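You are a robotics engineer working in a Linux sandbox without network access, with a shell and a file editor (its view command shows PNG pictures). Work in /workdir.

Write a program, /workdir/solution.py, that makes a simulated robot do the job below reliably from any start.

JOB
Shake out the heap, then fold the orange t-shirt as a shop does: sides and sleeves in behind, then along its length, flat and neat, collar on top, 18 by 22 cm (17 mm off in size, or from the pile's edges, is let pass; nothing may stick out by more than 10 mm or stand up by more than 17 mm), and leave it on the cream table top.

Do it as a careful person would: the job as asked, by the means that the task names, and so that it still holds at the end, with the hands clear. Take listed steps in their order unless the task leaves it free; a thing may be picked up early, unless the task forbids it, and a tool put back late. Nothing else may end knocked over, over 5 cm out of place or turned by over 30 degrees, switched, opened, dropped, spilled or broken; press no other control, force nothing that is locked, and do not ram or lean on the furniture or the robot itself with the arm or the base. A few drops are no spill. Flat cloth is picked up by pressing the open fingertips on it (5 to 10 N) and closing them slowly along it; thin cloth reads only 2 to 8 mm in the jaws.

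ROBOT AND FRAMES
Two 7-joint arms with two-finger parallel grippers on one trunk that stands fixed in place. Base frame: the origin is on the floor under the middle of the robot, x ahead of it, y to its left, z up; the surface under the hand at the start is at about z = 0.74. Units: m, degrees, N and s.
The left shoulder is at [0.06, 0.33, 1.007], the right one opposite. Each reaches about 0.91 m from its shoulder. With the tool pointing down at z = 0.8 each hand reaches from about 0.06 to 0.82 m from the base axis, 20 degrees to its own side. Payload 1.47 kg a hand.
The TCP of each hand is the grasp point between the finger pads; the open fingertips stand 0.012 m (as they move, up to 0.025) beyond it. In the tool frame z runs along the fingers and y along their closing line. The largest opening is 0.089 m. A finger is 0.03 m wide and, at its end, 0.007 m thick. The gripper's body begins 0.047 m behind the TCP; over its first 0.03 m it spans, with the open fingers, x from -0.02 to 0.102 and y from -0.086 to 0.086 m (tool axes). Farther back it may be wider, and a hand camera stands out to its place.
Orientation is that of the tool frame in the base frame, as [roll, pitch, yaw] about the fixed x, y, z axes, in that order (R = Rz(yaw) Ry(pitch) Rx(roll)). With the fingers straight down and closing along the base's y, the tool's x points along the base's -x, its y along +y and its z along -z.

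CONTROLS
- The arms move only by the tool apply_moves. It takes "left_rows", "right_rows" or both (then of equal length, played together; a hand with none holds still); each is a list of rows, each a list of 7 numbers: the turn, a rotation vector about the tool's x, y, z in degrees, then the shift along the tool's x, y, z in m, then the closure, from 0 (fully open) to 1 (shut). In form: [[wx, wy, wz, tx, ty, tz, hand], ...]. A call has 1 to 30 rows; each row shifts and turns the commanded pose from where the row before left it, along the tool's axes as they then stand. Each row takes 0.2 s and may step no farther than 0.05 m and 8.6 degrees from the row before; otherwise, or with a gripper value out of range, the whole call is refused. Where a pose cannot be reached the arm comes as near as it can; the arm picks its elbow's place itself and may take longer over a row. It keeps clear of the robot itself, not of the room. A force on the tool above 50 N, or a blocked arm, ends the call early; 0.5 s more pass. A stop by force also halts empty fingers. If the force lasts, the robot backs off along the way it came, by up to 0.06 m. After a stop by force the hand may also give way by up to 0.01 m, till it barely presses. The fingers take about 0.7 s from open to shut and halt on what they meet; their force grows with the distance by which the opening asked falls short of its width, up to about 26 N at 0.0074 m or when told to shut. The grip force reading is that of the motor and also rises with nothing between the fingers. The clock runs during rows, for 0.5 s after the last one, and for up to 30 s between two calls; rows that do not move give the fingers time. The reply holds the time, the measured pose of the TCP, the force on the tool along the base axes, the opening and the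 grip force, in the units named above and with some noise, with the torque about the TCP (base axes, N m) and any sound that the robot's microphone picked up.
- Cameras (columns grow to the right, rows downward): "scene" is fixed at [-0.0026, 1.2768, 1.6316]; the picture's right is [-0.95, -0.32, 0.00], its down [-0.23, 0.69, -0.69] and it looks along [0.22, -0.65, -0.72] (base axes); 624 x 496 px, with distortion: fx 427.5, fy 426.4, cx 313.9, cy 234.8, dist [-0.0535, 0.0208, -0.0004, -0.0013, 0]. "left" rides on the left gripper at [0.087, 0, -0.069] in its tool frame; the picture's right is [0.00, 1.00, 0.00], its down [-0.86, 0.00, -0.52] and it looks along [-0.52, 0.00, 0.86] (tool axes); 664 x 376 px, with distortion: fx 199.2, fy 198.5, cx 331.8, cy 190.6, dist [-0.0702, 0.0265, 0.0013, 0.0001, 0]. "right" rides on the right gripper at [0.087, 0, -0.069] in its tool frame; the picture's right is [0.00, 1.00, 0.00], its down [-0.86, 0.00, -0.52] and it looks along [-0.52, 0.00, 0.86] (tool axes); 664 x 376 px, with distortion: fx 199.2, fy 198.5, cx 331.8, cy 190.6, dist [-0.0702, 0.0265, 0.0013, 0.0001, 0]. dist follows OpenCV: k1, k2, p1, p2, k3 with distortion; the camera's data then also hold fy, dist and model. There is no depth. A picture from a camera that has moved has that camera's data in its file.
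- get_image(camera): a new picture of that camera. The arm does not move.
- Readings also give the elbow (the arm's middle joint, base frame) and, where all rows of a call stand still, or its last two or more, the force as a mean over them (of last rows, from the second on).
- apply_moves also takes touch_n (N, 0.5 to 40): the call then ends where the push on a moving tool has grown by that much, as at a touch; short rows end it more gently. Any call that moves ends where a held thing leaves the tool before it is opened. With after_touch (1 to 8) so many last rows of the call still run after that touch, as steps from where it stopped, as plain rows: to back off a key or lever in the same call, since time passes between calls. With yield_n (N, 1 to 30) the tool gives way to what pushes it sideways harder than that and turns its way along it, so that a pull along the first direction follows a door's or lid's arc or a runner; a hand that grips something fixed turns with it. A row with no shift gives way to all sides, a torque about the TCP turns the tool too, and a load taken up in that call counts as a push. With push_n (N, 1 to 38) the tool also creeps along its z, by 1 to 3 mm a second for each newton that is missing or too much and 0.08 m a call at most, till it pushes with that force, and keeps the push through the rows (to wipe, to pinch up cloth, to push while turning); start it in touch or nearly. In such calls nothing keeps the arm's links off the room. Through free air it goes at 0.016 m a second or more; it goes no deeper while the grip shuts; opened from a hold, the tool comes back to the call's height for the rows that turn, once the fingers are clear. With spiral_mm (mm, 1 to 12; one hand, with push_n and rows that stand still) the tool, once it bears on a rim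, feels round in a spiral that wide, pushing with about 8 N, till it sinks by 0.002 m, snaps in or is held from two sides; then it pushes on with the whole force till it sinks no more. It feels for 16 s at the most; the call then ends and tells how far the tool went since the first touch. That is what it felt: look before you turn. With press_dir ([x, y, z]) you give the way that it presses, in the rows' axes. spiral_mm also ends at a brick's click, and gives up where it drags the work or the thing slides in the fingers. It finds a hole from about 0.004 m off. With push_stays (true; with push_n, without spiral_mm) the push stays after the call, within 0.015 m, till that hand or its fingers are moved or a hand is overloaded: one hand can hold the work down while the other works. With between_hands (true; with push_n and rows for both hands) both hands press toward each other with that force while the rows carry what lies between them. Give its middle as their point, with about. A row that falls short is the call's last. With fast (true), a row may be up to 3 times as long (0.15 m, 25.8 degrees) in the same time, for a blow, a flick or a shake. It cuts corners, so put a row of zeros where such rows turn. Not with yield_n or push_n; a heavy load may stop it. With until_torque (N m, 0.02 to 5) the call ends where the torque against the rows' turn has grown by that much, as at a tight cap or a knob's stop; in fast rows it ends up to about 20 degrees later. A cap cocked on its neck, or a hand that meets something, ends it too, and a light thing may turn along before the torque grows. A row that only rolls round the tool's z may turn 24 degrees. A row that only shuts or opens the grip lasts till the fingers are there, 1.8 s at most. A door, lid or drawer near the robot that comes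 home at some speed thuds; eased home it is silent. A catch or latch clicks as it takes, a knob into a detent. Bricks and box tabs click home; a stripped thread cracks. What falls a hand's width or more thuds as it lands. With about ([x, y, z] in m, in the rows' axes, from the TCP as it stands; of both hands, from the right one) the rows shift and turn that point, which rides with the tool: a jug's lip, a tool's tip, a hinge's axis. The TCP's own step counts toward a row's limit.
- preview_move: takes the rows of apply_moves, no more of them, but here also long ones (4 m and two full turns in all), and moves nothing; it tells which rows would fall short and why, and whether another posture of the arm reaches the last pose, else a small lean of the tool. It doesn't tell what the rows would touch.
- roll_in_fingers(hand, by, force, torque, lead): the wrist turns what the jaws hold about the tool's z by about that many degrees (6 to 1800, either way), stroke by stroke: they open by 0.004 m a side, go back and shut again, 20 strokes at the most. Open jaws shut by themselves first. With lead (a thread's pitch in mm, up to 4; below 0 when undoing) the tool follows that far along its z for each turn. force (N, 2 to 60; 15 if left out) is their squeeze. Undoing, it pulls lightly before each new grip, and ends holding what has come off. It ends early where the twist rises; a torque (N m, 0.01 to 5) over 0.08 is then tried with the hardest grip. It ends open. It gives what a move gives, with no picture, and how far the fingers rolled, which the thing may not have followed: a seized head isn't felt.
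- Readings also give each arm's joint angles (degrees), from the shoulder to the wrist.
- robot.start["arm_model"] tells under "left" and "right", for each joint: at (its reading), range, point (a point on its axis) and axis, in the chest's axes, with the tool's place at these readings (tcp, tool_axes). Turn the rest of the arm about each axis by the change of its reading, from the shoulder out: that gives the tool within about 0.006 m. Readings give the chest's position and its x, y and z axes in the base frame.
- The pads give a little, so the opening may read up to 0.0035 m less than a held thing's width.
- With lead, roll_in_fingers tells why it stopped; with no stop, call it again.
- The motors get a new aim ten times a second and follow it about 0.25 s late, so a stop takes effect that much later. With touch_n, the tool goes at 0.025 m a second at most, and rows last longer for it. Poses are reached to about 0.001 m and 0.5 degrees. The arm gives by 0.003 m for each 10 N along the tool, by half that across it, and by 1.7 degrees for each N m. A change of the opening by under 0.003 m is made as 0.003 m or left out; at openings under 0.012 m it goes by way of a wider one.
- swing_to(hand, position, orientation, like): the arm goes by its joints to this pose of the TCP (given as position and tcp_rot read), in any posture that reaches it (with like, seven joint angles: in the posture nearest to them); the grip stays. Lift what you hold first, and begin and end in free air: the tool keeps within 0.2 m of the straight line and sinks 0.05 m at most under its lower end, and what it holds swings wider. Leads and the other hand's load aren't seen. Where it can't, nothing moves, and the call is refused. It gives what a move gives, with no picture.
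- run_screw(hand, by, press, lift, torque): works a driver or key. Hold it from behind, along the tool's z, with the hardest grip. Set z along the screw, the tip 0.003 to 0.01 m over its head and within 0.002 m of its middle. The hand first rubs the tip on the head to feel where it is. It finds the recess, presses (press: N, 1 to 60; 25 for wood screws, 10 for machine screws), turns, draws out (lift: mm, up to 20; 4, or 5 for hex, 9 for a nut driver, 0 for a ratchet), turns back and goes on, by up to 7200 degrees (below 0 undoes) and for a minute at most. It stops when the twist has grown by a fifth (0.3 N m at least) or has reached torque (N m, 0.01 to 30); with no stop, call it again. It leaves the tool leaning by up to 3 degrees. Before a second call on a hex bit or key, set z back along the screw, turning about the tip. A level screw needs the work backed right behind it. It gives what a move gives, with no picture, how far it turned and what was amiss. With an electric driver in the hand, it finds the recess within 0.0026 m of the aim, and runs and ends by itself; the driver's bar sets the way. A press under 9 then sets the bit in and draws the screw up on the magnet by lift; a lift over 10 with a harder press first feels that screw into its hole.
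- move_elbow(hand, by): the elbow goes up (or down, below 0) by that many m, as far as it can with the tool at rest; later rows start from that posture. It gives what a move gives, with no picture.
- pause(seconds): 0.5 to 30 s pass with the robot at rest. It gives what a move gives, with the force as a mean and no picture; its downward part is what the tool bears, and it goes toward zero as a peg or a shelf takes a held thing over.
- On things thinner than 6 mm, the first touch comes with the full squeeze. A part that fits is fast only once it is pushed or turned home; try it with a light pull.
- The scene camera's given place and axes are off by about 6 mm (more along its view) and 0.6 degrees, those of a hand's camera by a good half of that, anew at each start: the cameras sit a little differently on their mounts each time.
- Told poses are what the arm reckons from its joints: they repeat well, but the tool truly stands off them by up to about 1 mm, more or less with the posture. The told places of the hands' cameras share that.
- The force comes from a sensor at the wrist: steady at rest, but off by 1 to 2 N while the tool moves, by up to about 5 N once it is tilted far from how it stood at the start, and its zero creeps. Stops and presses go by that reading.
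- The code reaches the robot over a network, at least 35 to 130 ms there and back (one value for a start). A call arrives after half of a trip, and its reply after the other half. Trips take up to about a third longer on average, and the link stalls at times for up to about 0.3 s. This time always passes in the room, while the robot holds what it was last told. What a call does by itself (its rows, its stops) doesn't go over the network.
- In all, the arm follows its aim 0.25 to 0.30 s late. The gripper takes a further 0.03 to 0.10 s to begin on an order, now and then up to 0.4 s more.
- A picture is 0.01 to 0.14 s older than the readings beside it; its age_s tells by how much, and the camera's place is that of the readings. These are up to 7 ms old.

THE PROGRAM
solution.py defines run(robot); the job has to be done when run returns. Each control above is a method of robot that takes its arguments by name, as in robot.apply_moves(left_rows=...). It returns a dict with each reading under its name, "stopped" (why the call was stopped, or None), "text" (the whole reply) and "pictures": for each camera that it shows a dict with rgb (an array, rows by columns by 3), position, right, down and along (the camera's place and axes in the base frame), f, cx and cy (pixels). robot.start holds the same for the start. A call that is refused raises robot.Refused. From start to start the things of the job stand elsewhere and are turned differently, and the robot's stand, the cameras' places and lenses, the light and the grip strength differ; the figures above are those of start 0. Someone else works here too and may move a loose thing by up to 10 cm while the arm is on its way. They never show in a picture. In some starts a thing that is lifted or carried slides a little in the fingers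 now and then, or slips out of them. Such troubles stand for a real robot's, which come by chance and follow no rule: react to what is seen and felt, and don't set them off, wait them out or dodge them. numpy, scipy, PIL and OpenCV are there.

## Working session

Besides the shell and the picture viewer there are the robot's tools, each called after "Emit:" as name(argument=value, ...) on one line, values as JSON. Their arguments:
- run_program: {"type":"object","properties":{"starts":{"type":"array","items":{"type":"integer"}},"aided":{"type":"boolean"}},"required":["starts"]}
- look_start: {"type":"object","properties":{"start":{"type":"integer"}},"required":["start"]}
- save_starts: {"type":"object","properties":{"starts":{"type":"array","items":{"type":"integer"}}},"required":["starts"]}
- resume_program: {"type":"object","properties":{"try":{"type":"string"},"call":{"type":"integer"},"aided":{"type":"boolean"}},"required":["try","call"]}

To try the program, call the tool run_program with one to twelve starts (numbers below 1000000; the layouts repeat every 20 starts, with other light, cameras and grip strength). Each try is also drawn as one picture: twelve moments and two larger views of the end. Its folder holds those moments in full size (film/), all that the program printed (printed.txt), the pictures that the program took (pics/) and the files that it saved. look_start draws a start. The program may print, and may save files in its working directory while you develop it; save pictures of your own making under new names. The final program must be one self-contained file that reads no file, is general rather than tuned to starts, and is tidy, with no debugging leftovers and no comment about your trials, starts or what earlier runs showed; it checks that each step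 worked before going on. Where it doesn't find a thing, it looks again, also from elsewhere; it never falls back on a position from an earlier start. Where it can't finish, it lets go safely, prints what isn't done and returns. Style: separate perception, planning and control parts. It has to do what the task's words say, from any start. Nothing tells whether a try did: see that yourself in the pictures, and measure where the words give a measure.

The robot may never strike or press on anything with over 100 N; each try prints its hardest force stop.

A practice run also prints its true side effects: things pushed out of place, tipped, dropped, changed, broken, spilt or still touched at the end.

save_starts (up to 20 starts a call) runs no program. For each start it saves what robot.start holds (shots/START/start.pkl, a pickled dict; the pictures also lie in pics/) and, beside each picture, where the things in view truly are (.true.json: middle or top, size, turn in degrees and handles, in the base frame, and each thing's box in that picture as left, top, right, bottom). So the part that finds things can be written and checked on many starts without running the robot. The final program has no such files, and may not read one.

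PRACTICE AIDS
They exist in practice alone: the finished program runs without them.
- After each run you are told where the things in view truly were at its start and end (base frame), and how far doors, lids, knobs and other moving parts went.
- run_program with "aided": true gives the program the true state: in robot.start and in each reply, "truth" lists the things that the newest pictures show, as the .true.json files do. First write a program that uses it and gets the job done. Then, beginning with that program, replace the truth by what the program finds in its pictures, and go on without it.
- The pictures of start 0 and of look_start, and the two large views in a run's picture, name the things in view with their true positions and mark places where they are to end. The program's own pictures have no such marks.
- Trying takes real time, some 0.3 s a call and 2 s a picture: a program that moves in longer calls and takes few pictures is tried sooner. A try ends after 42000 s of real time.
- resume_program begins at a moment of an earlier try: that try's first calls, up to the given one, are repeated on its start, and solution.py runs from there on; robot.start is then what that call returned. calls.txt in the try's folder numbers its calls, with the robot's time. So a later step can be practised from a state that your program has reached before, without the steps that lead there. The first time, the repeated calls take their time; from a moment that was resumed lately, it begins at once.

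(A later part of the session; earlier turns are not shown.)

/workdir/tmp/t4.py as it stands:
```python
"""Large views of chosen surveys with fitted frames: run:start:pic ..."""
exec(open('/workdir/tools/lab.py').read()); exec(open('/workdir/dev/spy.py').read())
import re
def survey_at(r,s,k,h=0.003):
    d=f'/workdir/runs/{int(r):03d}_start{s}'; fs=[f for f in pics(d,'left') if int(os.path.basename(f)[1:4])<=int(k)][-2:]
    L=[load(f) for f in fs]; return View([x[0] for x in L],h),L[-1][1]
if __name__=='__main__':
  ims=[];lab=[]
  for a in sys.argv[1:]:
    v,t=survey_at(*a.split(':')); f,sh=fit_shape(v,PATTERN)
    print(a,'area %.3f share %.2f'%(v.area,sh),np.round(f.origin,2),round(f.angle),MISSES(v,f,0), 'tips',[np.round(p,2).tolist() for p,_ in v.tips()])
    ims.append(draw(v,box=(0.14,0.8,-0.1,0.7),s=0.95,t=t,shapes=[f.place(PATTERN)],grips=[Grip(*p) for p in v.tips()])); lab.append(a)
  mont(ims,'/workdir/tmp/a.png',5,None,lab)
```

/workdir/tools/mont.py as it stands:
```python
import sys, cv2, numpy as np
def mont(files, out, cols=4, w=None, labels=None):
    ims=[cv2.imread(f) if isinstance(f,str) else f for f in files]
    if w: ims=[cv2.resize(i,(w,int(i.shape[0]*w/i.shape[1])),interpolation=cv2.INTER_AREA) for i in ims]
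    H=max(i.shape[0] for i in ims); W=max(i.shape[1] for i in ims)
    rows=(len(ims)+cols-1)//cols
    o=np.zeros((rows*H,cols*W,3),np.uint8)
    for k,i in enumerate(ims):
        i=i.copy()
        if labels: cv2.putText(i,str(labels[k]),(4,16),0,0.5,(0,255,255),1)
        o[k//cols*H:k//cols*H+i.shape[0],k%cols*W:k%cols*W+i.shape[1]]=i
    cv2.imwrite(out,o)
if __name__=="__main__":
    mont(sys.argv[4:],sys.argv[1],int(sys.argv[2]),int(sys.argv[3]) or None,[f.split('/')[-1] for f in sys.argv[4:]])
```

View /workdir/tmp/a.png

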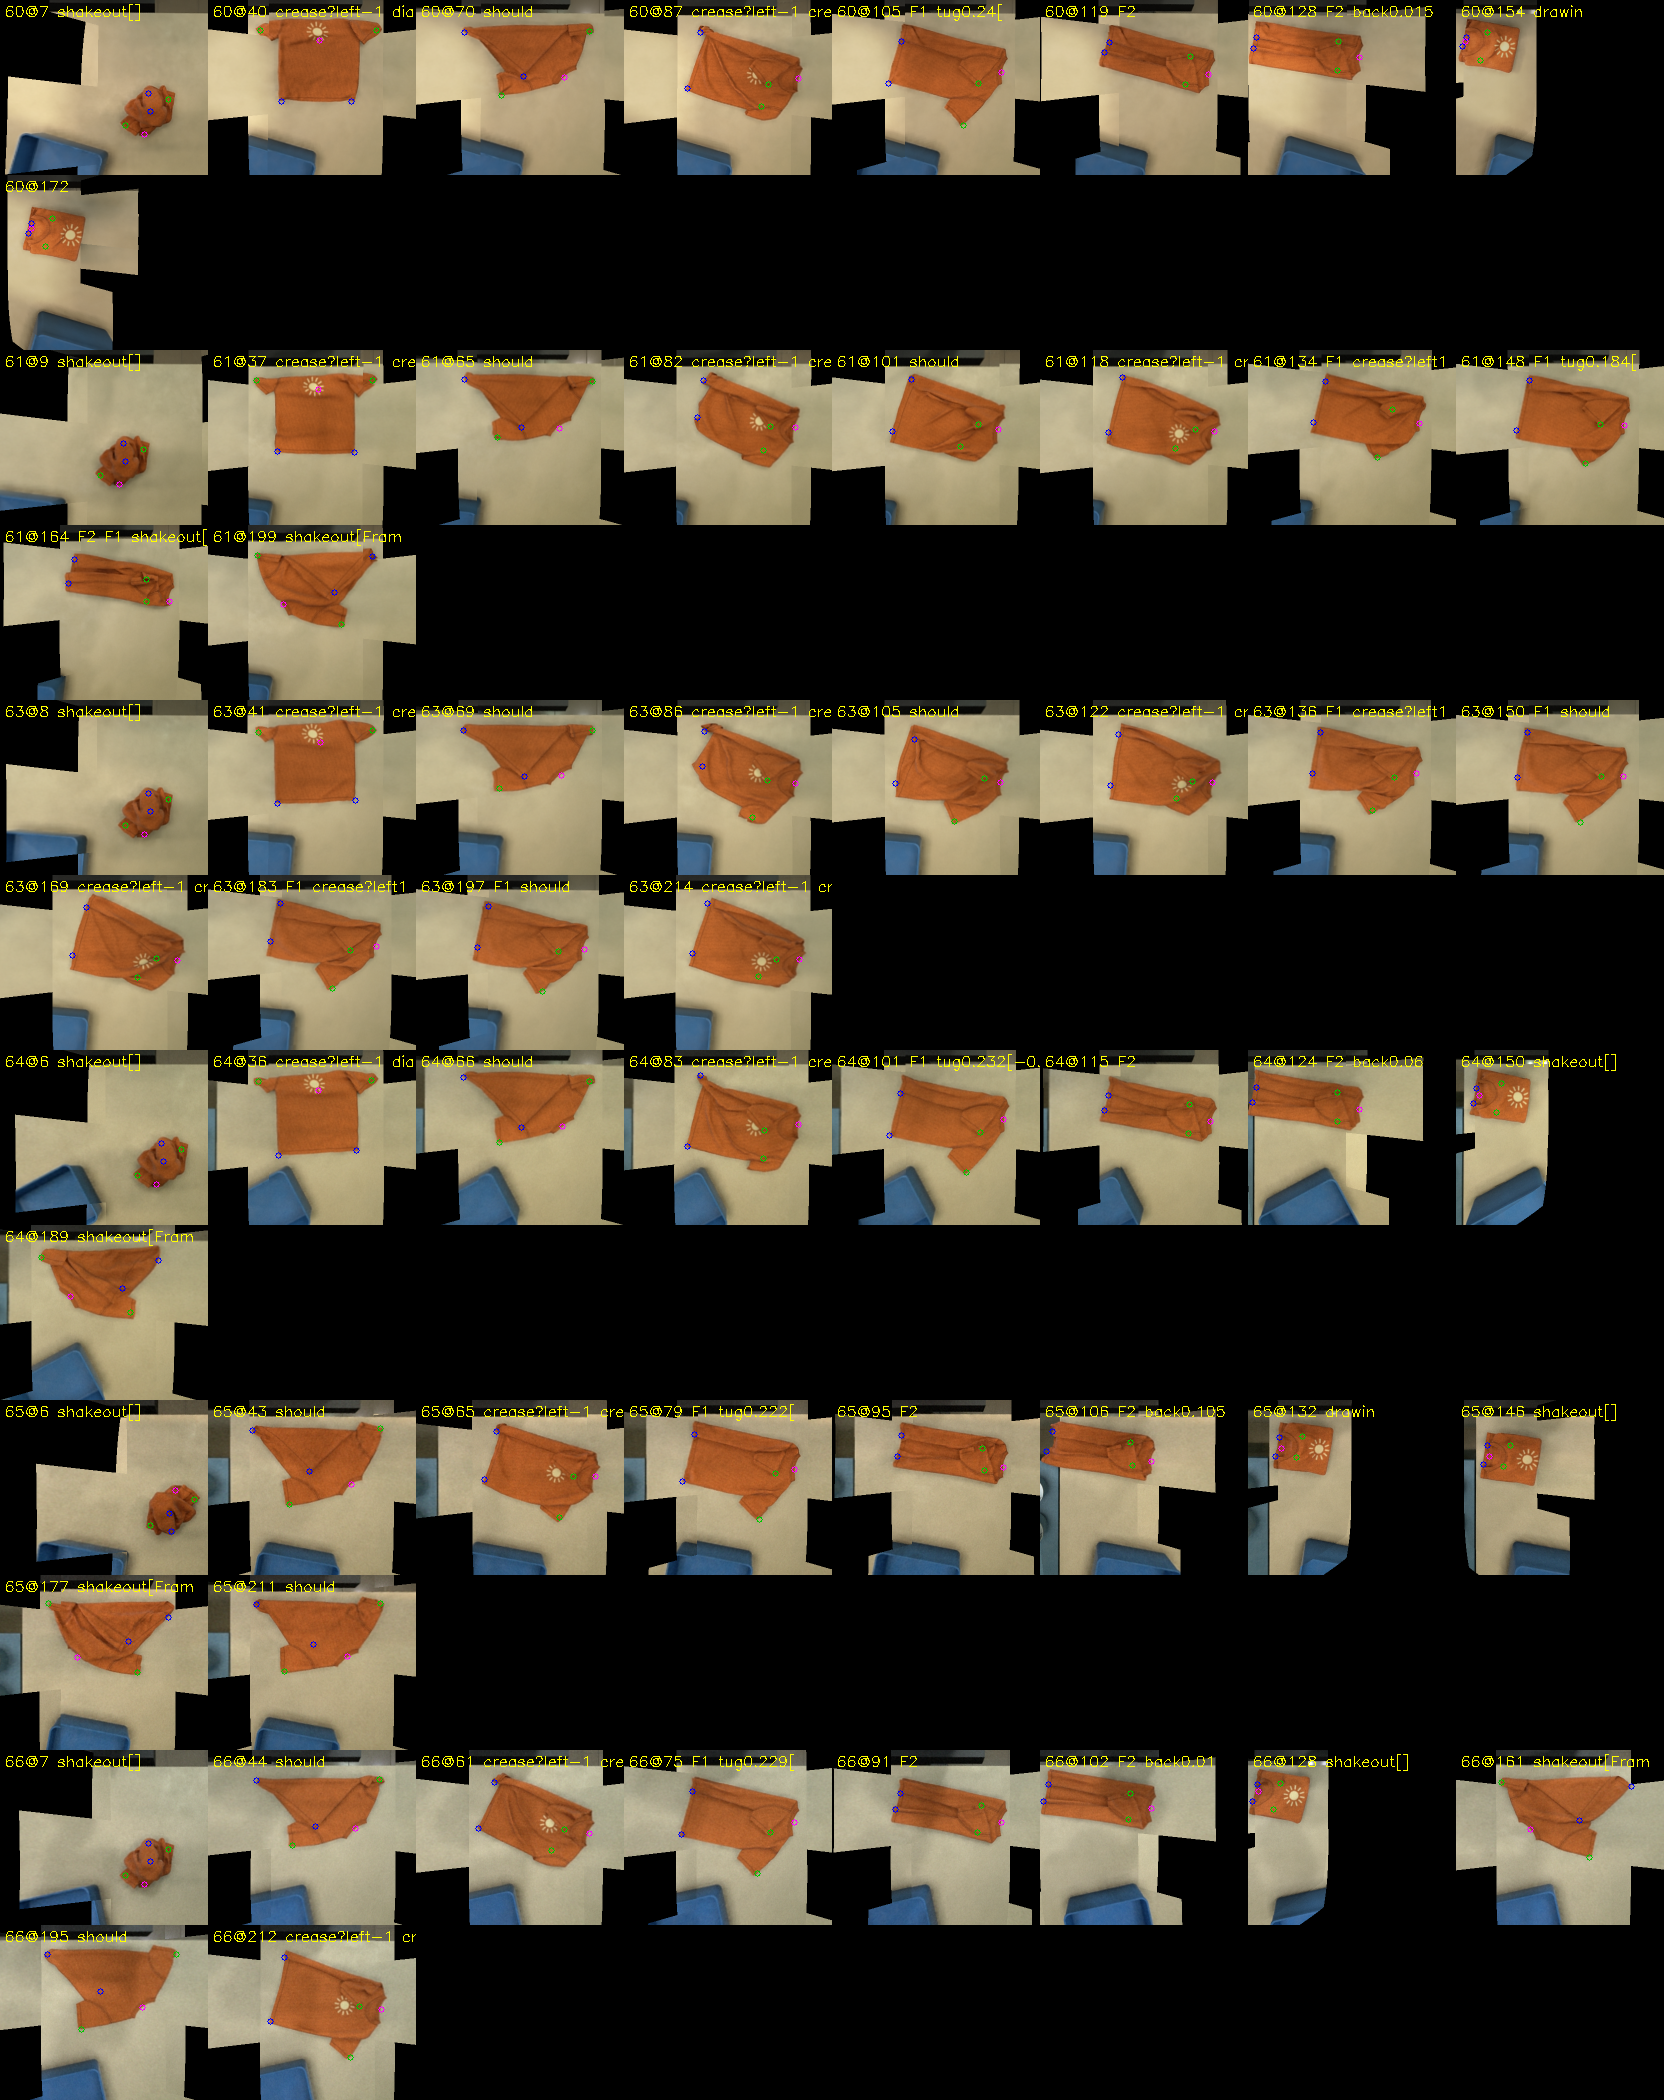

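```bash
cd /workdir; cat tools/lab.py; cat tools/big.py; for k in 61 63 60 64; do echo == $k; awk '/side lay shoulder/{c++} c==1' runs/038_start$k/log.txt | head -16 | sed 's/ q\[[^]]*\]//g; s/ e\[[^]]*\]//g' | cut -c1-200; done
```

```text
import sys,glob,pickle,json,os; sys.path[:0]=['/workdir','/workdir/tools']
import numpy as np, cv2
for f in sorted(glob.glob('/workdir/src/[123]_*.py')): exec(open(f).read())
from mont import mont
def load(f,opening=0.089):
    p,t=pickle.load(open(f,'rb'))
    if 'scene' not in f: p.setdefault('opening',opening)
    return p,t
def runs(n): return sorted(glob.glob(f'/workdir/runs/{n:03d}_start*'),key=lambda d:int(d.split('start')[-1]))
def pics(d,cam=''): return sorted(glob.glob(d+f'/p[0-9]*_{cam}*.pkl'))
BOX=(0.14,0.82,-0.15,0.72)
def px(xy,box=BOX,s=1.0): return ((np.asarray(xy)-[box[0],box[2]])/CELL*s)[...,::-1].round().astype(np.int32)
def draw(view,box=BOX,s=1.0,t=None,shapes=(),grips=(),foreign=False,height=0.003):
    acc=np.zeros((*CELLS,3)); W=np.zeros(CELLS)
    for p in view.pictures:
        rgb,seen=from_above(p,height); w=np.minimum(ndimage.distance_transform_edt(seen),10)*(1e-3 if W.any() else 1)
        acc+=w[...,None]*rgb[...,::-1]*(170/np.percentile(rgb[seen].max(1),60)); W+=w
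    im=np.clip(acc/np.maximum(W,1e-9)[...,None],0,255).astype(np.uint8)
    if foreign: im[view.to_border<0]=(im[view.to_border<0]*0.5+[60,0,60]).astype(np.uint8)
    a=((np.array([box[0],box[2]])-CORNER)/CELL).round().astype(int); b=((np.array([box[1],box[3]])-CORNER)/CELL).round().astype(int)
    im=cv2.resize(im[a[0]:b[0],a[1]:b[1]],None,fx=s,fy=s,interpolation=cv2.INTER_AREA if s<1 else cv2.INTER_CUBIC).copy()
    if t:
        for k,q in enumerate(t['own_corners']+[t['neck']]):
            cv2.circle(im,tuple(px(q[:2],box,s).tolist()),3,[(255,0,0),(255,0,0),(0,200,0),(0,200,0),(255,0,255)][k],1)
    for sh in shapes: cv2.polylines(im,[px(sh,box,s)],True,(255,255,0),1)
    for g in grips: cv2.line(im,tuple(px(g.edge,box,s).tolist()),tuple(px(g.point,box,s).tolist()),(0,0,0),2)
    return im
"""Large views: run:start:pic ..."""
exec(open('/workdir/tmp/t4.py').read().split("if __name__")[0])
ims=[];lab=[]
for a in sys.argv[1:]:
    v,t=survey_at(*a.split(':'))
    ims.append(draw(v,box=(0.18,0.72,0.0,0.62),s=float(os.environ.get('S',1.55)),t=t)); lab.append(a+' top %s'%(t and t['top_z']))
mont(ims,'/workdir/tmp/a.png',int(os.environ.get('COLS',4)),None,lab)
== 61
## side lay shoulder Frame(origin=array([0.388, 0.12 ]), angle=np.float64(75.0)) 0.07
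66 apply 3r 9/3.0 t119.7 l[0.497,0.301,0.885] F-0.3 w50.0 
67 apply 4r 5/1.6 t121.3 r[0.247,0.049,0.884] F-0.4 w49.6 
68 pic left [[0.257, 0.04, 0.742], [0.449, 0.268, 0.756], [0.265, 0.553, 0.754], [0.49, 0.174, 0.741]] [0.453, 0.423, 0.742] 0.773 0.62
69 pic right [[0.257, 0.04, 0.742], [0.449, 0.268, 0.756], [0.265, 0.553, 0.754], [0.49, 0.174, 0.741]] [0.453, 0.423, 0.742] 0.773 0.62
70 apply 3r 16/2.0 t123.3 l[0.498,0.3,0.767] F-0.1 w50.0 r[0.248,0.049,0.768] F1.7 w49.6 
71 apply 8r 87/2.2 t125.5 l[0.475,0.298,0.767] F7.0 w3.2 r[0.262,0.07,0.769] F6.5 w3.6 
72 apply 12r 115/3.1 t128.6 l[0.61,0.394,1.182] F-1.2 w3.2 r[0.462,0.07,1.135] F0.2 w3.6 
73 apply 4r 51/1.6 t130.2 l[0.603,0.394,1.181] F-1.4 w3.2 r[0.458,0.069,1.138] F0.7 w3.6 
74 apply 3r 57/2.1 t132.3 l[0.624,0.462,1.181] F-0.6 w2.7 r[0.559,0.103,1.22] F-0.4 w3.6 
75 apply 4r 63/1.8 t134.1 l[0.618,0.461,1.177] F-1.4 w2.7 r[0.553,0.101,1.218] F-0.4 w3.6 
76 apply 22r 163/5.1 t139.2 l[0.368,0.509,0.772] F0.4 w2.7 r[0.26,0.164,0.775] F2.7 w3.6 
77 apply 8r 76/3.1 t142.3 l[0.407,0.535,0.865] F-0.2 w39.7 r[0.255,0.117,0.865] F0.0 w39.7 
78 apply 4r 4/1.5 t143.8 r[0.3,-0.25,1.064] F0.2 w88.8 
79 apply 3r 3/1.3 t145.1 l[0.444,0.354,1.153] F-1.4 w88.4 
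80 pic left [[0.26, 0.166, 0.751], [0.409, 0.14, 0.742], [0.539, 0.408, 0.741], [0.442, 0.436, 0.745]] [0.447, 0.534, 0.742] 0.784 0.66
== 63
## side lay shoulder Frame(origin=array([0.388, 0.12 ]), angle=np.float64(75.0)) 0.07
70 apply 3r 9/3.5 t130.8 l[0.489,0.303,0.886] F-0.1 w50.2 
71 apply 3r 4/1.4 t132.2 r[0.258,0.04,0.884] F0.3 w50.2 
72 pic left [[0.262, 0.039, 0.742], [0.445, 0.283, 0.752], [0.262, 0.553, 0.75], [0.492, 0.183, 0.741]] [0.439, 0.43, 0.742] 0.767 0.61
73 pic right [[0.262, 0.039, 0.742], [0.445, 0.283, 0.752], [0.262, 0.553, 0.75], [0.492, 0.183, 0.741]] [0.439, 0.43, 0.742] 0.767 0.61
74 apply 3r 12/1.9 t134.1 l[0.488,0.303,0.768] F0.4 w50.2 r[0.258,0.041,0.768] F-0.2 w50.2 
75 apply 8r 85/2.4 t136.5 l[0.464,0.302,0.767] F7.1 w4.0 r[0.263,0.067,0.768] F8.7 w2.6 
76 apply 12r 94/3.1 t139.6 l[0.61,0.39,1.183] F-0.5 w4.0 r[0.461,0.07,1.134] F-0.2 w2.6 
77 apply 4r 46/1.6 t141.2 l[0.604,0.39,1.182] F-0.5 w4.0 r[0.458,0.069,1.134] F-0.4 w2.6 
78 apply 4r 37/1.4 t142.6 l[0.624,0.463,1.18] F0.3 w3.6 r[0.558,0.102,1.222] F-1.4 w2.6 
79 apply 4r 64/2.4 t145.0 l[0.617,0.46,1.176] F-0.4 w3.6 r[0.553,0.1,1.218] F-2.2 w2.6 
80 apply 22r 142/5.0 t150.0 l[0.365,0.507,0.772] F0.1 w3.6 r[0.259,0.164,0.774] F0.6 w2.6 
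81 apply 8r 120/3.1 t153.1 l[0.408,0.532,0.865] F-0.3 w39.9 r[0.275,0.119,0.865] F-0.3 w39.6 
82 apply 4r 15/2.2 t155.3 r[0.301,-0.25,1.064] F-0.4 w88.8 
83 apply 3r 6/2.0 t157.3 l[0.443,0.354,1.154] F-0.1 w88.8 
84 pic left [[0.265, 0.168, 0.778], [0.405, 0.163, 0.741], [0.609, 0.364, 0.741], [0.46, 0.423, 0.746]] [0.471, 0.535, 0.742] 0.781 0.69
== 60
## side lay shoulder Frame(origin=array([0.388, 0.12 ]), angle=np.float64(75.0)) 0.07
71 apply 3r 9/2.7 t127.6 l[0.498,0.327,0.884] F-1.2 w49.7 
72 apply 3r 4/1.4 t129.0 r[0.258,0.043,0.884] F0.1 w50.5 
73 pic left [[0.267, 0.044, 0.743], [0.444, 0.277, 0.767], [0.264, 0.541, 0.747], [0.52, 0.191, 0.741]] [0.449, 0.442, 0.747] 0.767 0.61
74 pic right [[0.267, 0.044, 0.743], [0.444, 0.277, 0.767], [0.264, 0.541, 0.747], [0.52, 0.191, 0.741]] [0.449, 0.442, 0.747] 0.767 0.61
75 apply 3r 14/1.8 t130.8 l[0.498,0.328,0.767] F-0.4 w49.7 r[0.26,0.044,0.767] F1.1 w50.5 
76 apply 8r 82/2.2 t133.0 l[0.476,0.324,0.766] F8.2 w2.7 r[0.269,0.066,0.769] F5.8 w4.3 
77 apply 11r 80/2.8 t135.8 l[0.611,0.392,1.182] F-1.1 w2.7 r[0.462,0.07,1.135] F0.2 w2.4 
78 apply 4r 57/2.3 t138.1 l[0.604,0.393,1.181] F-0.8 w2.7 r[0.459,0.069,1.137] F-0.1 w2.4 
79 apply 3r 53/2.0 t140.1 l[0.624,0.462,1.18] F-0.5 w2.7 r[0.556,0.103,1.222] F-0.3 w2.4 
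80 apply 4r 55/2.4 t142.5 l[0.618,0.461,1.178] F-1.1 w2.7 r[0.553,0.101,1.219] F-0.2 w2.4 
81 apply 22r 161/5.8 t148.3 l[0.368,0.509,0.771] F0.0 w2.7 r[0.262,0.165,0.772] F0.9 w2.4 
82 apply 8r 73/3.0 t151.3 l[0.408,0.532,0.865] F-0.4 w39.7 r[0.257,0.117,0.866] F-0.2 w39.7 
83 apply 4r 6/2.4 t153.7 r[0.301,-0.249,1.066] F-0.3 w88.8 
84 apply 3r 4/1.3 t155.0 l[0.444,0.352,1.154] F-0.1 w88.8 
85 pic left [[0.266, 0.155, 0.763], [0.494, 0.103, 0.752], [0.563, 0.398, 0.75], [0.477, 0.425, 0.753]] [0.451, 0.548, 0.743] 0.769 0.71
== 64
## side lay shoulder Frame(origin=array([0.378, 0.11 ]), angle=np.float64(75.0)) 0.05
67 apply 3r 7/3.1 t134.1 l[0.486,0.32,0.884] F0.8 w49.9 
68 apply 3r 5/1.6 t135.7 r[0.243,0.041,0.885] F0.1 w49.6 
69 pic left [[0.25, 0.037, 0.742], [0.448, 0.27, 0.758], [0.263, 0.542, 0.748], [0.507, 0.182, 0.742]] [0.442, 0.433, 0.75] 0.763 0.62
70 pic right [[0.25, 0.037, 0.742], [0.448, 0.27, 0.758], [0.263, 0.542, 0.748], [0.507, 0.182, 0.742]] [0.442, 0.433, 0.75] 0.763 0.62
71 apply 3r 16/2.0 t137.7 l[0.485,0.319,0.768] F0.2 w49.9 r[0.243,0.042,0.768] F0.4 w49.6 
72 apply 8r 74/2.3 t140.0 l[0.464,0.317,0.767] F7.2 w3.7 r[0.248,0.065,0.768] F7.5 w4.0 
73 apply 11r 99/3.2 t143.2 l[0.601,0.384,1.183] F-0.3 w2.5 r[0.452,0.061,1.135] F0.3 w3.7 
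74 apply 4r 70/2.4 t145.6 l[0.593,0.384,1.181] F-0.8 w2.5 r[0.449,0.06,1.138] F0.0 w3.7 
75 apply 3r 39/1.6 t147.2 l[0.616,0.452,1.18] F-0.2 w2.5 r[0.549,0.094,1.222] F0.0 w3.7 
76 apply 4r 47/1.9 t149.1 l[0.608,0.452,1.178] F-0.3 w2.5 r[0.544,0.09,1.219] F0.0 w3.7 
77 apply 22r 164/5.9 t155.0 l[0.357,0.498,0.772] F0.6 w2.5 r[0.25,0.156,0.772] F1.3 w3.7 
78 apply 8r 67/2.4 t157.4 l[0.398,0.521,0.866] F0.4 w40.0 r[0.26,0.107,0.866] F0.3 w39.7 
79 apply 4r 9/1.9 t159.3 r[0.3,-0.25,1.064] F-0.1 w88.3 
80 apply 3r 6/2.2 t161.5 l[0.433,0.343,1.154] F0.2 w88.3 
81 pic left [[0.239, 0.153, 0.754], [0.523, 0.103, 0.742], [0.573, 0.406, 0.744], [0.458, 0.41, 0.754]] [0.437, 0.545, 0.745] 0.77 0.73
```

```bash
cd /workdir; S=1.45 python3 tools/big.py 38:61:65 38:63:69 38:60:70 38:64:66 38:61:82 38:63:86 38:60:87 38:64:83 38:71:67 38:75:71 38:78:62 35:40:64 38:71:84 38:75:88 38:78:79 35:40:81
```

```text
(no output)
```

View /workdir/tmp/a.png

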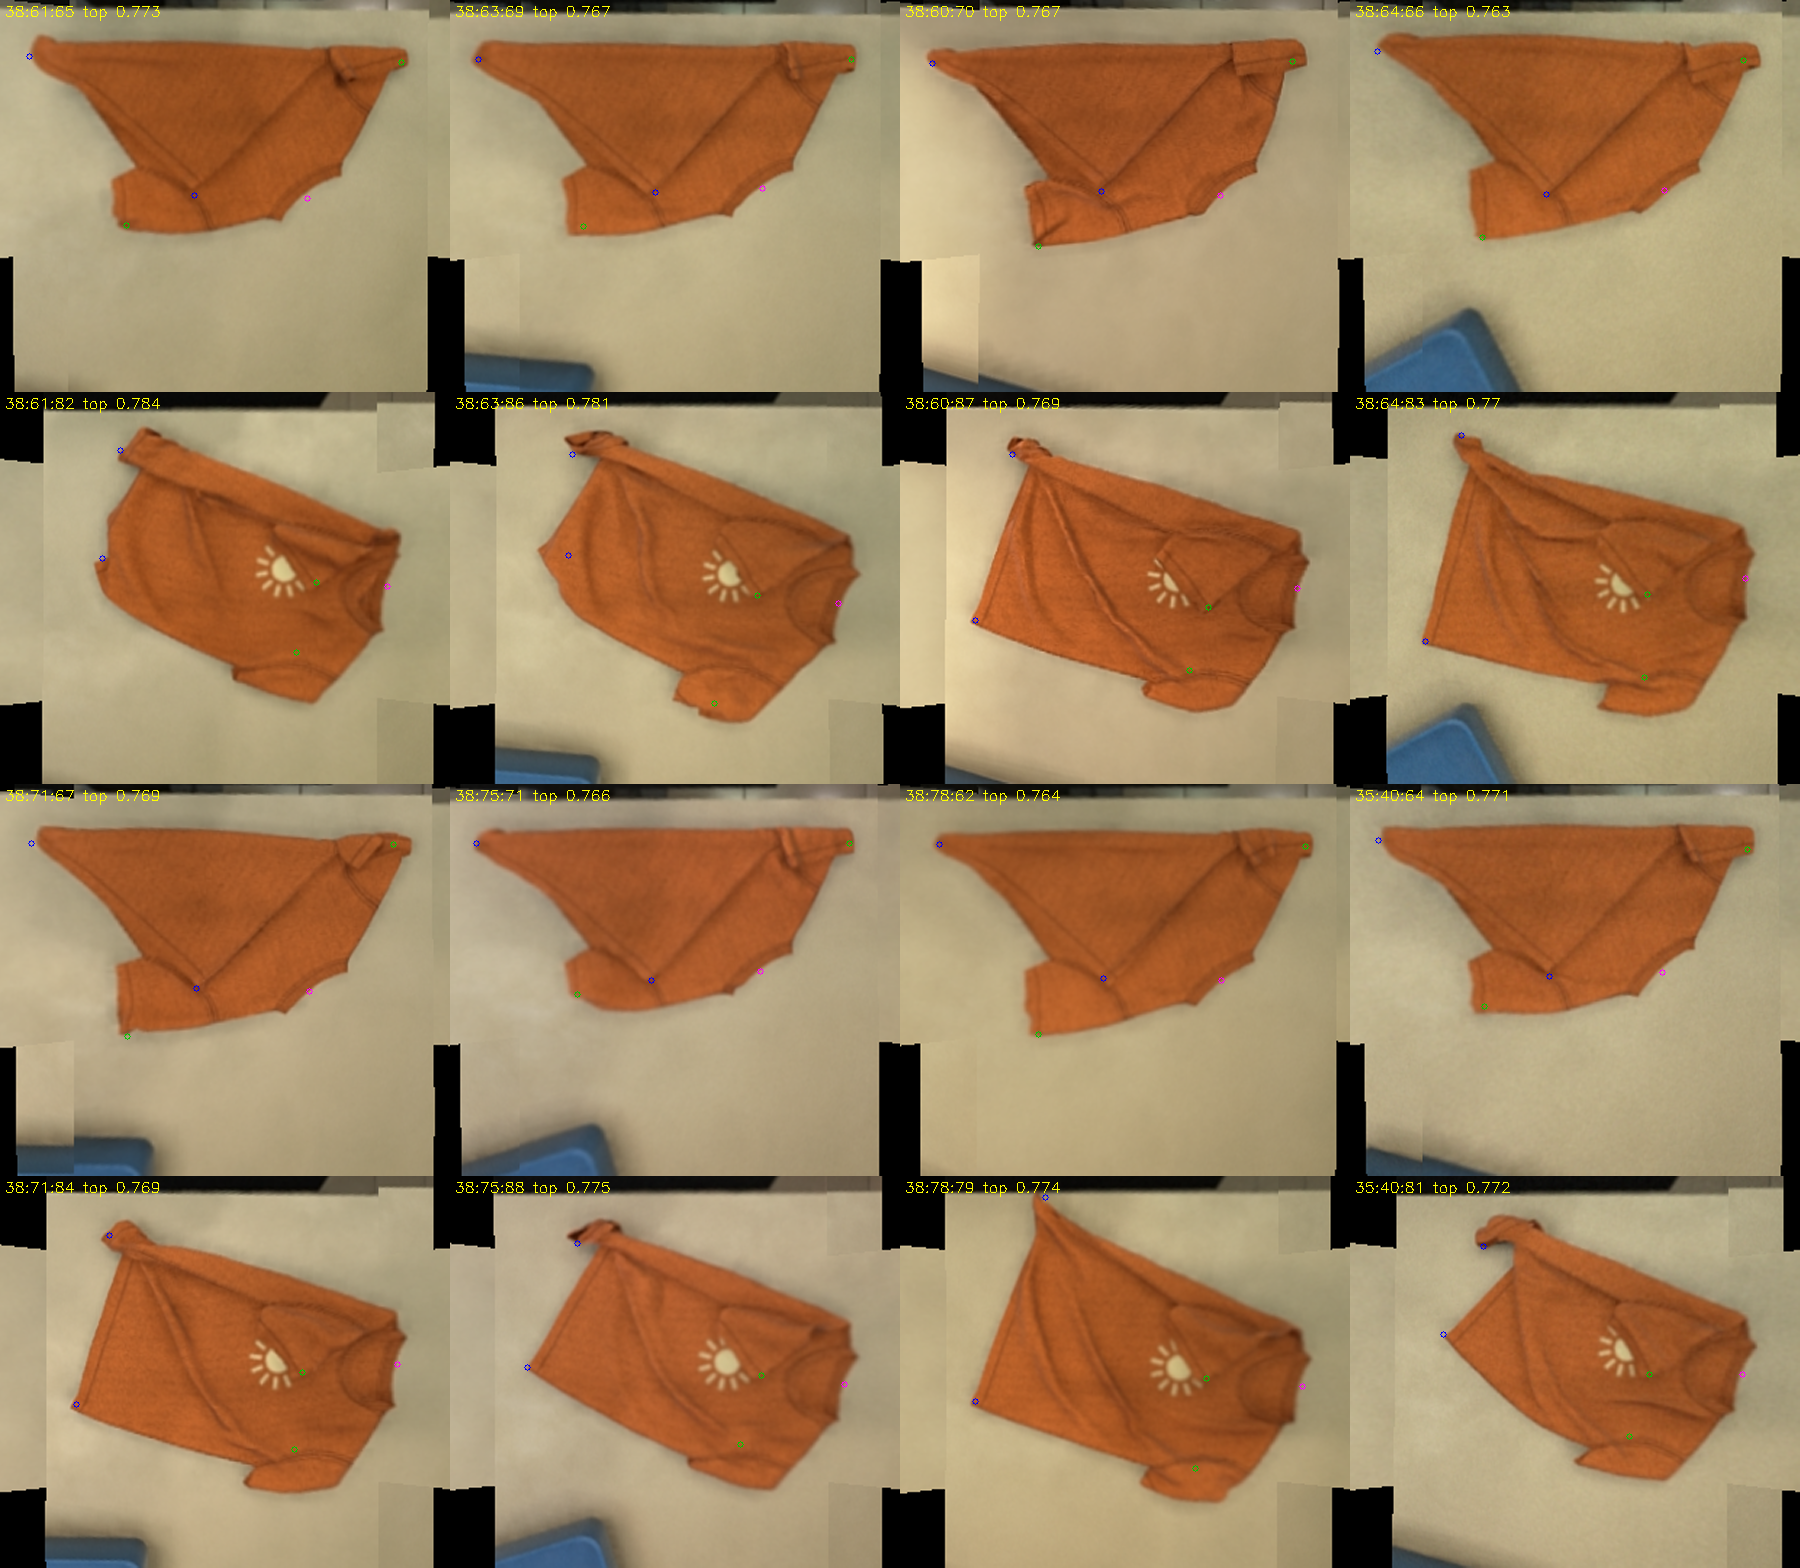

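```bash
cd /workdir; cat > tmp/t40.py <<'E'
import glob,re,ast,numpy as np
def num(s): return np.array(ast.literal_eval(s))
for d in sorted(glob.glob('/workdir/runs/03[0-8]_start*')):
    try: L=open(d+'/log.txt').read().split('\n')
    except: continue
    prev=None
    for i,l in enumerate(L):
        if l.startswith('## diagonal'): prev='diag'
        if l.startswith('## shake'): prev='shake'
        if l.startswith('## side lay'):
            if 'shoulder' in l and prev in('diag','shake'):
                seg=[]
                for x in L[i+1:]:
                    if x.startswith('## state') or x.startswith('## mishap'): break
                    seg.append(x)
                pics=[re.match(r'\d+ pic \w+ (\[\[.*\]\]) (\[.*?\]) (\S+) (\S+)',x) for x in seg]; pics=[p for p in pics if p]
                two=[re.search(r' l(\[.*?\]) F(\S+) w(\S+) .* r(\[.*?\]) F(\S+) w(\S+) ',x) for x in seg]; two=[t for t in two if t]
                two=[t for t in two if float(t[3])<15 and float(t[6])<15]
                if len(pics)<3 or len(two)<3: prev=None; continue
                c0,n0=num(pics[0][1]),num(pics[0][2]); c1=num(pics[-1][1])
                l0,r0=num(two[0][1]),num(two[0][4]); l1,r1=num(two[-1][1]),num(two[-1][4])
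                k=np.argmin(np.linalg.norm(c0[:2,:2]-r0[:2],axis=1))
                print(d[14:],prev,'neck-l %.3f'%np.linalg.norm(n0[:2]-l0[:2]),'slv-l %.3f'%np.linalg.norm(c0[2:,:2]-l0[:2],axis=1).min(),'corner-r %.3f'%np.linalg.norm(c0[k,:2]-r0[:2]),'span0 %.3f'%np.linalg.norm((l0-r0)[:2]),'span1 %.3f'%np.linalg.norm((l1-r1)[:2]),
                      'wl',two[0][3],two[-1][3],'wr',two[0][6],two[-1][6],'hem %.3f'%np.linalg.norm(c1[0,:2]-c1[1,:2]),'open',pics[-1][4])
            prev=None
E
python3 tmp/t40.py; head -30 runs/038_start61/calls.txt; ls runs/038_start61/film
```

```text
032_start0 diag neck-l 0.124 slv-l 0.138 corner-r 0.031 span0 0.326 span1 0.358 wl 3.0 2.3 wr 3.0 3.0 hem 0.237 open 0.72
032_start1 shake neck-l 0.129 slv-l 0.126 corner-r 0.028 span0 0.317 span1 0.362 wl 2.9 2.9 wr 3.6 3.1 hem 0.210 open 0.71
032_start10 shake neck-l 0.123 slv-l 0.129 corner-r 0.032 span0 0.338 span1 0.362 wl 3.6 3.6 wr 2.4 1.7 hem 0.304 open 0.81
032_start11 diag neck-l 0.121 slv-l 0.137 corner-r 0.026 span0 0.308 span1 0.359 wl 2.9 2.9 wr 2.3 2.3 hem 0.275 open 0.69
032_start14 shake neck-l 0.124 slv-l 0.128 corner-r 0.029 span0 0.327 span1 0.361 wl 3.2 3.2 wr 2.3 2.3 hem 0.249 open 0.75
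032_start15 diag neck-l 0.131 slv-l 0.127 corner-r 0.024 span0 0.315 span1 0.358 wl 3.1 3.1 wr 1.6 1.6 hem 0.270 open 0.79
032_start2 shake neck-l 0.125 slv-l 0.133 corner-r 0.035 span0 0.339 span1 0.362 wl 3.3 2.6 wr 3.6 3.3 hem 0.237 open 0.75
032_start3 diag neck-l 0.124 slv-l 0.137 corner-r 0.022 span0 0.331 span1 0.361 wl 3.2 3.2 wr 4.9 2.1 hem 0.245 open 0.72
032_start4 diag neck-l 0.123 slv-l 0.138 corner-r 0.029 span0 0.321 span1 0.359 wl 3.5 3.2 wr 3.2 2.6 hem 0.278 open 0.76
032_start5 shake neck-l 0.129 slv-l 0.126 corner-r 0.027 span0 0.337 span1 0.358 wl 2.9 2.9 wr 3.8 3.8 hem 0.237 open 0.79
032_start7 diag neck-l 0.124 slv-l 0.134 corner-r 0.025 span0 0.313 span1 0.360 wl 2.7 2.7 wr 2.7 2.7 hem 0.233 open 0.72
032_start8 shake neck-l 0.133 slv-l 0.125 corner-r 0.025 span0 0.342 span1 0.363 wl 2.4 2.4 wr 2.8 2.8 hem 0.252 open 0.77
034_start22 shake neck-l 0.127 slv-l 0.131 corner-r 0.023 span0 0.344 span1 0.359 wl 3.2 2.8 wr 3.6 3.6 hem 0.232 open 0.79
034_start24 diag neck-l 0.126 slv-l 0.136 corner-r 0.035 span0 0.320 span1 0.358 wl 3.2 3.2 wr 2.4 2.4 hem 0.228 open 0.72
034_start25 shake neck-l 0.129 slv-l 0.130 corner-r 0.027 span0 0.333 span1 0.360 wl 3.1 2.7 wr 3.5 3.5 hem 0.226 open 0.74
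034_start27 diag neck-l 0.128 slv-l 0.126 corner-r 0.024 span0 0.313 span1 0.360 wl 2.8 2.8 wr 2.8 2.8 hem 0.286 open 0.73
034_start28 shake neck-l 0.126 slv-l 0.119 corner-r 0.025 span0 0.330 span1 0.360 wl 3.2 3.2 wr 3.5 3.2 hem 0.288 open 0.77
034_start29 shake neck-l 0.119 slv-l 0.134 corner-r 0.017 span0 0.342 span1 0.358 wl 2.8 2.8 wr 1.6 1.6 hem 0.236 open 0.69
034_start30 shake neck-l 0.124 slv-l 0.123 corner-r 0.021 span0 0.325 span1 0.359 wl 3.2 3.2 wr 4.1 3.5 hem 0.295 open 0.75
034_start32 shake neck-l 0.133 slv-l 0.127 corner-r 0.031 span0 0.336 span1 0.361 wl 4.0 2.4 wr 2.4 2.4 hem 0.267 open 0.81
034_start33 diag neck-l 0.121 slv-l 0.139 corner-r 0.025 span0 0.336 span1 0.361 wl 2.7 2.7 wr 4.0 3.6 hem 0.250 open 0.69
034_start34 shake neck-l 0.128 slv-l 0.124 corner-r 0.021 span0 0.330 span1 0.360 wl 4.3 4.3 wr 3.1 2.8 hem 0.237 open 0.77
034_start36 shake neck-l 0.134 slv-l 0.125 corner-r 0.033 span0 0.337 span1 0.362 wl 3.2 3.2 wr 3.2 3.2 hem 0.228 open 0.79
034_start37 shake neck-l 0.133 slv-l 0.128 corner-r 0.031 span0 0.343 span1 0.361 wl 2.9 2.9 wr 2.9 2.3 hem 0.275 open 0.76
035_start40 diag neck-l 0.123 slv-l 0.127 corner-r 0.035 span0 0.312 span1 0.361 wl 2.7 2.7 wr 4.1 3.7 hem 0.134 open 0.63
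035_start41 diag neck-l 0.127 slv-l 0.120 corner-r 0.030 span0 0.309 span1 0.360 wl 4.3 4.3 wr 4.1 4.1 hem 0.208 open 0.74
035_start42 shake neck-l 0.130 slv-l 0.128 corner-r 0.025 span0 0.340 span1 0.362 wl 3.3 3.3 wr 3.0 3.0 hem 0.270 open 0.77
035_start43 shake neck-l 0.123 slv-l 0.140 corner-r 0.023 span0 0.326 span1 0.359 wl 2.6 2.6 wr 2.3 2.3 hem 0.272 open 0.73
035_start45 shake neck-l 0.125 slv-l 0.132 corner-r 0.021 span0 0.333 span1 0.361 wl 3.3 3.3 wr 0.0 1.5 hem 0.267 open 0.8
035_start47 diag neck-l 0.122 slv-l 0.141 corner-r 0.028 span0 0.334 span1 0.361 wl 4.0 3.6 wr 2.3 2.3 hem 0.277 open 0.73
035_start48 shake neck-l 0.120 slv-l 0.142 corner-r 0.029 span0 0.330 span1 0.360 wl 2.9 2.9 wr 3.9 3.6 hem 0.218 open 0.66
035_start50 shake neck-l 0.132 slv-l 0.128 corner-r 0.016 span0 0.353 span1 0.363 wl 2.5 2.5 wr 2.5 2.5 hem 0.269 open 0.76
035_start53 diag neck-l 0.132 slv-l 0.132 corner-r 0.032 span0 0.326 span1 0.360 wl 3.2 3.2 wr 3.2 3.2 hem 0.246 open 0.72
035_start54 shake neck-l 0.135 slv-l 0.124 corner-r 0.031 span0 0.339 span1 0.358 wl 3.2 3.2 wr 3.6 3.6 hem 0.226 open 0.78
035_start55 shake neck-l 0.131 slv-l 0.132 corner-r 0.017 span0 0.352 span1 0.361 wl 3.2 3.2 wr 2.1 2.1 hem 0.235 open 0.79
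035_start57 shake neck-l 0.133 slv-l 0.126 corner-r 0.026 span0 0.338 span1 0.361 wl 2.8 2.8 wr 2.4 2.4 hem 0.284 open 0.8
038_start60 diag neck-l 0.121 slv-l 0.140 corner-r 0.022 span0 0.331 span1 0.360 wl 2.7 2.7 wr 4.3 2.4 hem 0.234 open 0.71
038_start61 diag neck-l 0.127 slv-l 0.125 corner-r 0.030 span0 0.312 span1 0.362 wl 3.2 2.7 wr 3.6 3.6 hem 0.151 open 0.66
038_start62 shake neck-l 0.130 slv-l 0.125 corner-r 0.026 span0 0.338 span1 0.361 wl 2.4 2.4 wr 2.7 2.7 hem 0.275 open 0.76
038_start62 shake neck-l 0.128 slv-l 0.124 corner-r 0.019 span0 0.344 span1 0.361 wl 3.1 3.1 wr 2.7 2.7 hem 0.264 open 0.81
038_start63 diag neck-l 0.130 slv-l 0.122 corner-r 0.028 span0 0.309 span1 0.359 wl 4.0 3.6 wr 2.6 2.6 hem 0.140 open 0.69
038_start64 diag neck-l 0.118 slv-l 0.142 corner-r 0.028 span0 0.332 span1 0.358 wl 3.7 2.5 wr 4.0 3.7 hem 0.288 open 0.73
038_start65 shake neck-l 0.127 slv-l 0.132 corner-r 0.032 span0 0.344 span1 0.360 wl 3.7 3.7 wr 3.2 3.2 hem 0.199 open 0.74
038_start65 shake neck-l 0.128 slv-l 0.134 corner-r 0.024 span0 0.312 span1 0.363 wl 2.8 2.8 wr 3.7 3.2 hem 0.297 open 0.79
038_start66 shake neck-l 0.127 slv-l 0.134 corner-r 0.032 span0 0.321 span1 0.360 wl 3.2 3.2 wr 2.8 2.8 hem 0.193 open 0.7
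038_start66 shake neck-l 0.133 slv-l 0.129 corner-r 0.022 span0 0.337 span1 0.360 wl 2.8 2.8 wr 3.2 3.2 hem 0.259 open 0.8
038_start69 shake neck-l 0.127 slv-l 0.130 corner-r 0.029 span0 0.324 span1 0.359 wl 3.3 3.3 wr 3.5 3.5 hem 0.288 open 0.76
038_start71 diag neck-l 0.122 slv-l 0.138 corner-r 0.033 span0 0.318 span1 0.359 wl 2.4 2.4 wr 4.0 2.4 hem 0.237 open 0.73
038_start75 diag neck-l 0.126 slv-l 0.129 corner-r 0.028 span0 0.307 span1 0.359 wl 2.7 2.7 wr 3.2 3.2 hem 0.183 open 0.68
038_start78 diag neck-l 0.123 slv-l 0.140 corner-r 0.021 span0 0.323 span1 0.362 wl 2.4 2.4 wr 2.9 2.9 hem 0.297 open 0.74
038_start79 shake neck-l 0.128 slv-l 0.128 corner-r 0.025 span0 0.339 span1 0.361 wl 3.7 3.7 wr 2.1 2.1 hem 0.255 open 0.75
1 0.1 s get_image
2 2.7 s apply_moves
3 4.2 s swing_to
4 5.0 s apply_moves
5 6.5 s swing_to
6 8.1 s apply_moves
7 8.2 s get_image
8 10.9 s apply_moves
9 11.1 s get_image
10 13.4 s apply_moves
11 13.5 s get_image
12 14.8 s apply_moves
13 16.4 s apply_moves
14 17.2 s apply_moves
15 19.5 s apply_moves
16 23.2 s apply_moves
17 25.8 s apply_moves
18 30.9 s apply_moves
19 32.8 s apply_moves
20 32.9 s get_image
21 35.2 s apply_moves
22 35.3 s get_image
23 37.4 s apply_moves
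24 39.0 s apply_moves
25 39.8 s apply_moves
26 42.1 s apply_moves
27 45.2 s apply_moves
28 48.8 s apply_moves
29 49.9 s apply_moves
30 52.8 s apply_moves
00_0s.png
01_20s.png
02_37s.png
03_67s.png
04_90s.png
05_116s.png
06_139s.png
07_175s.png
08_221s.png
09_282s.png
10_335s.png
11_399s.png
```

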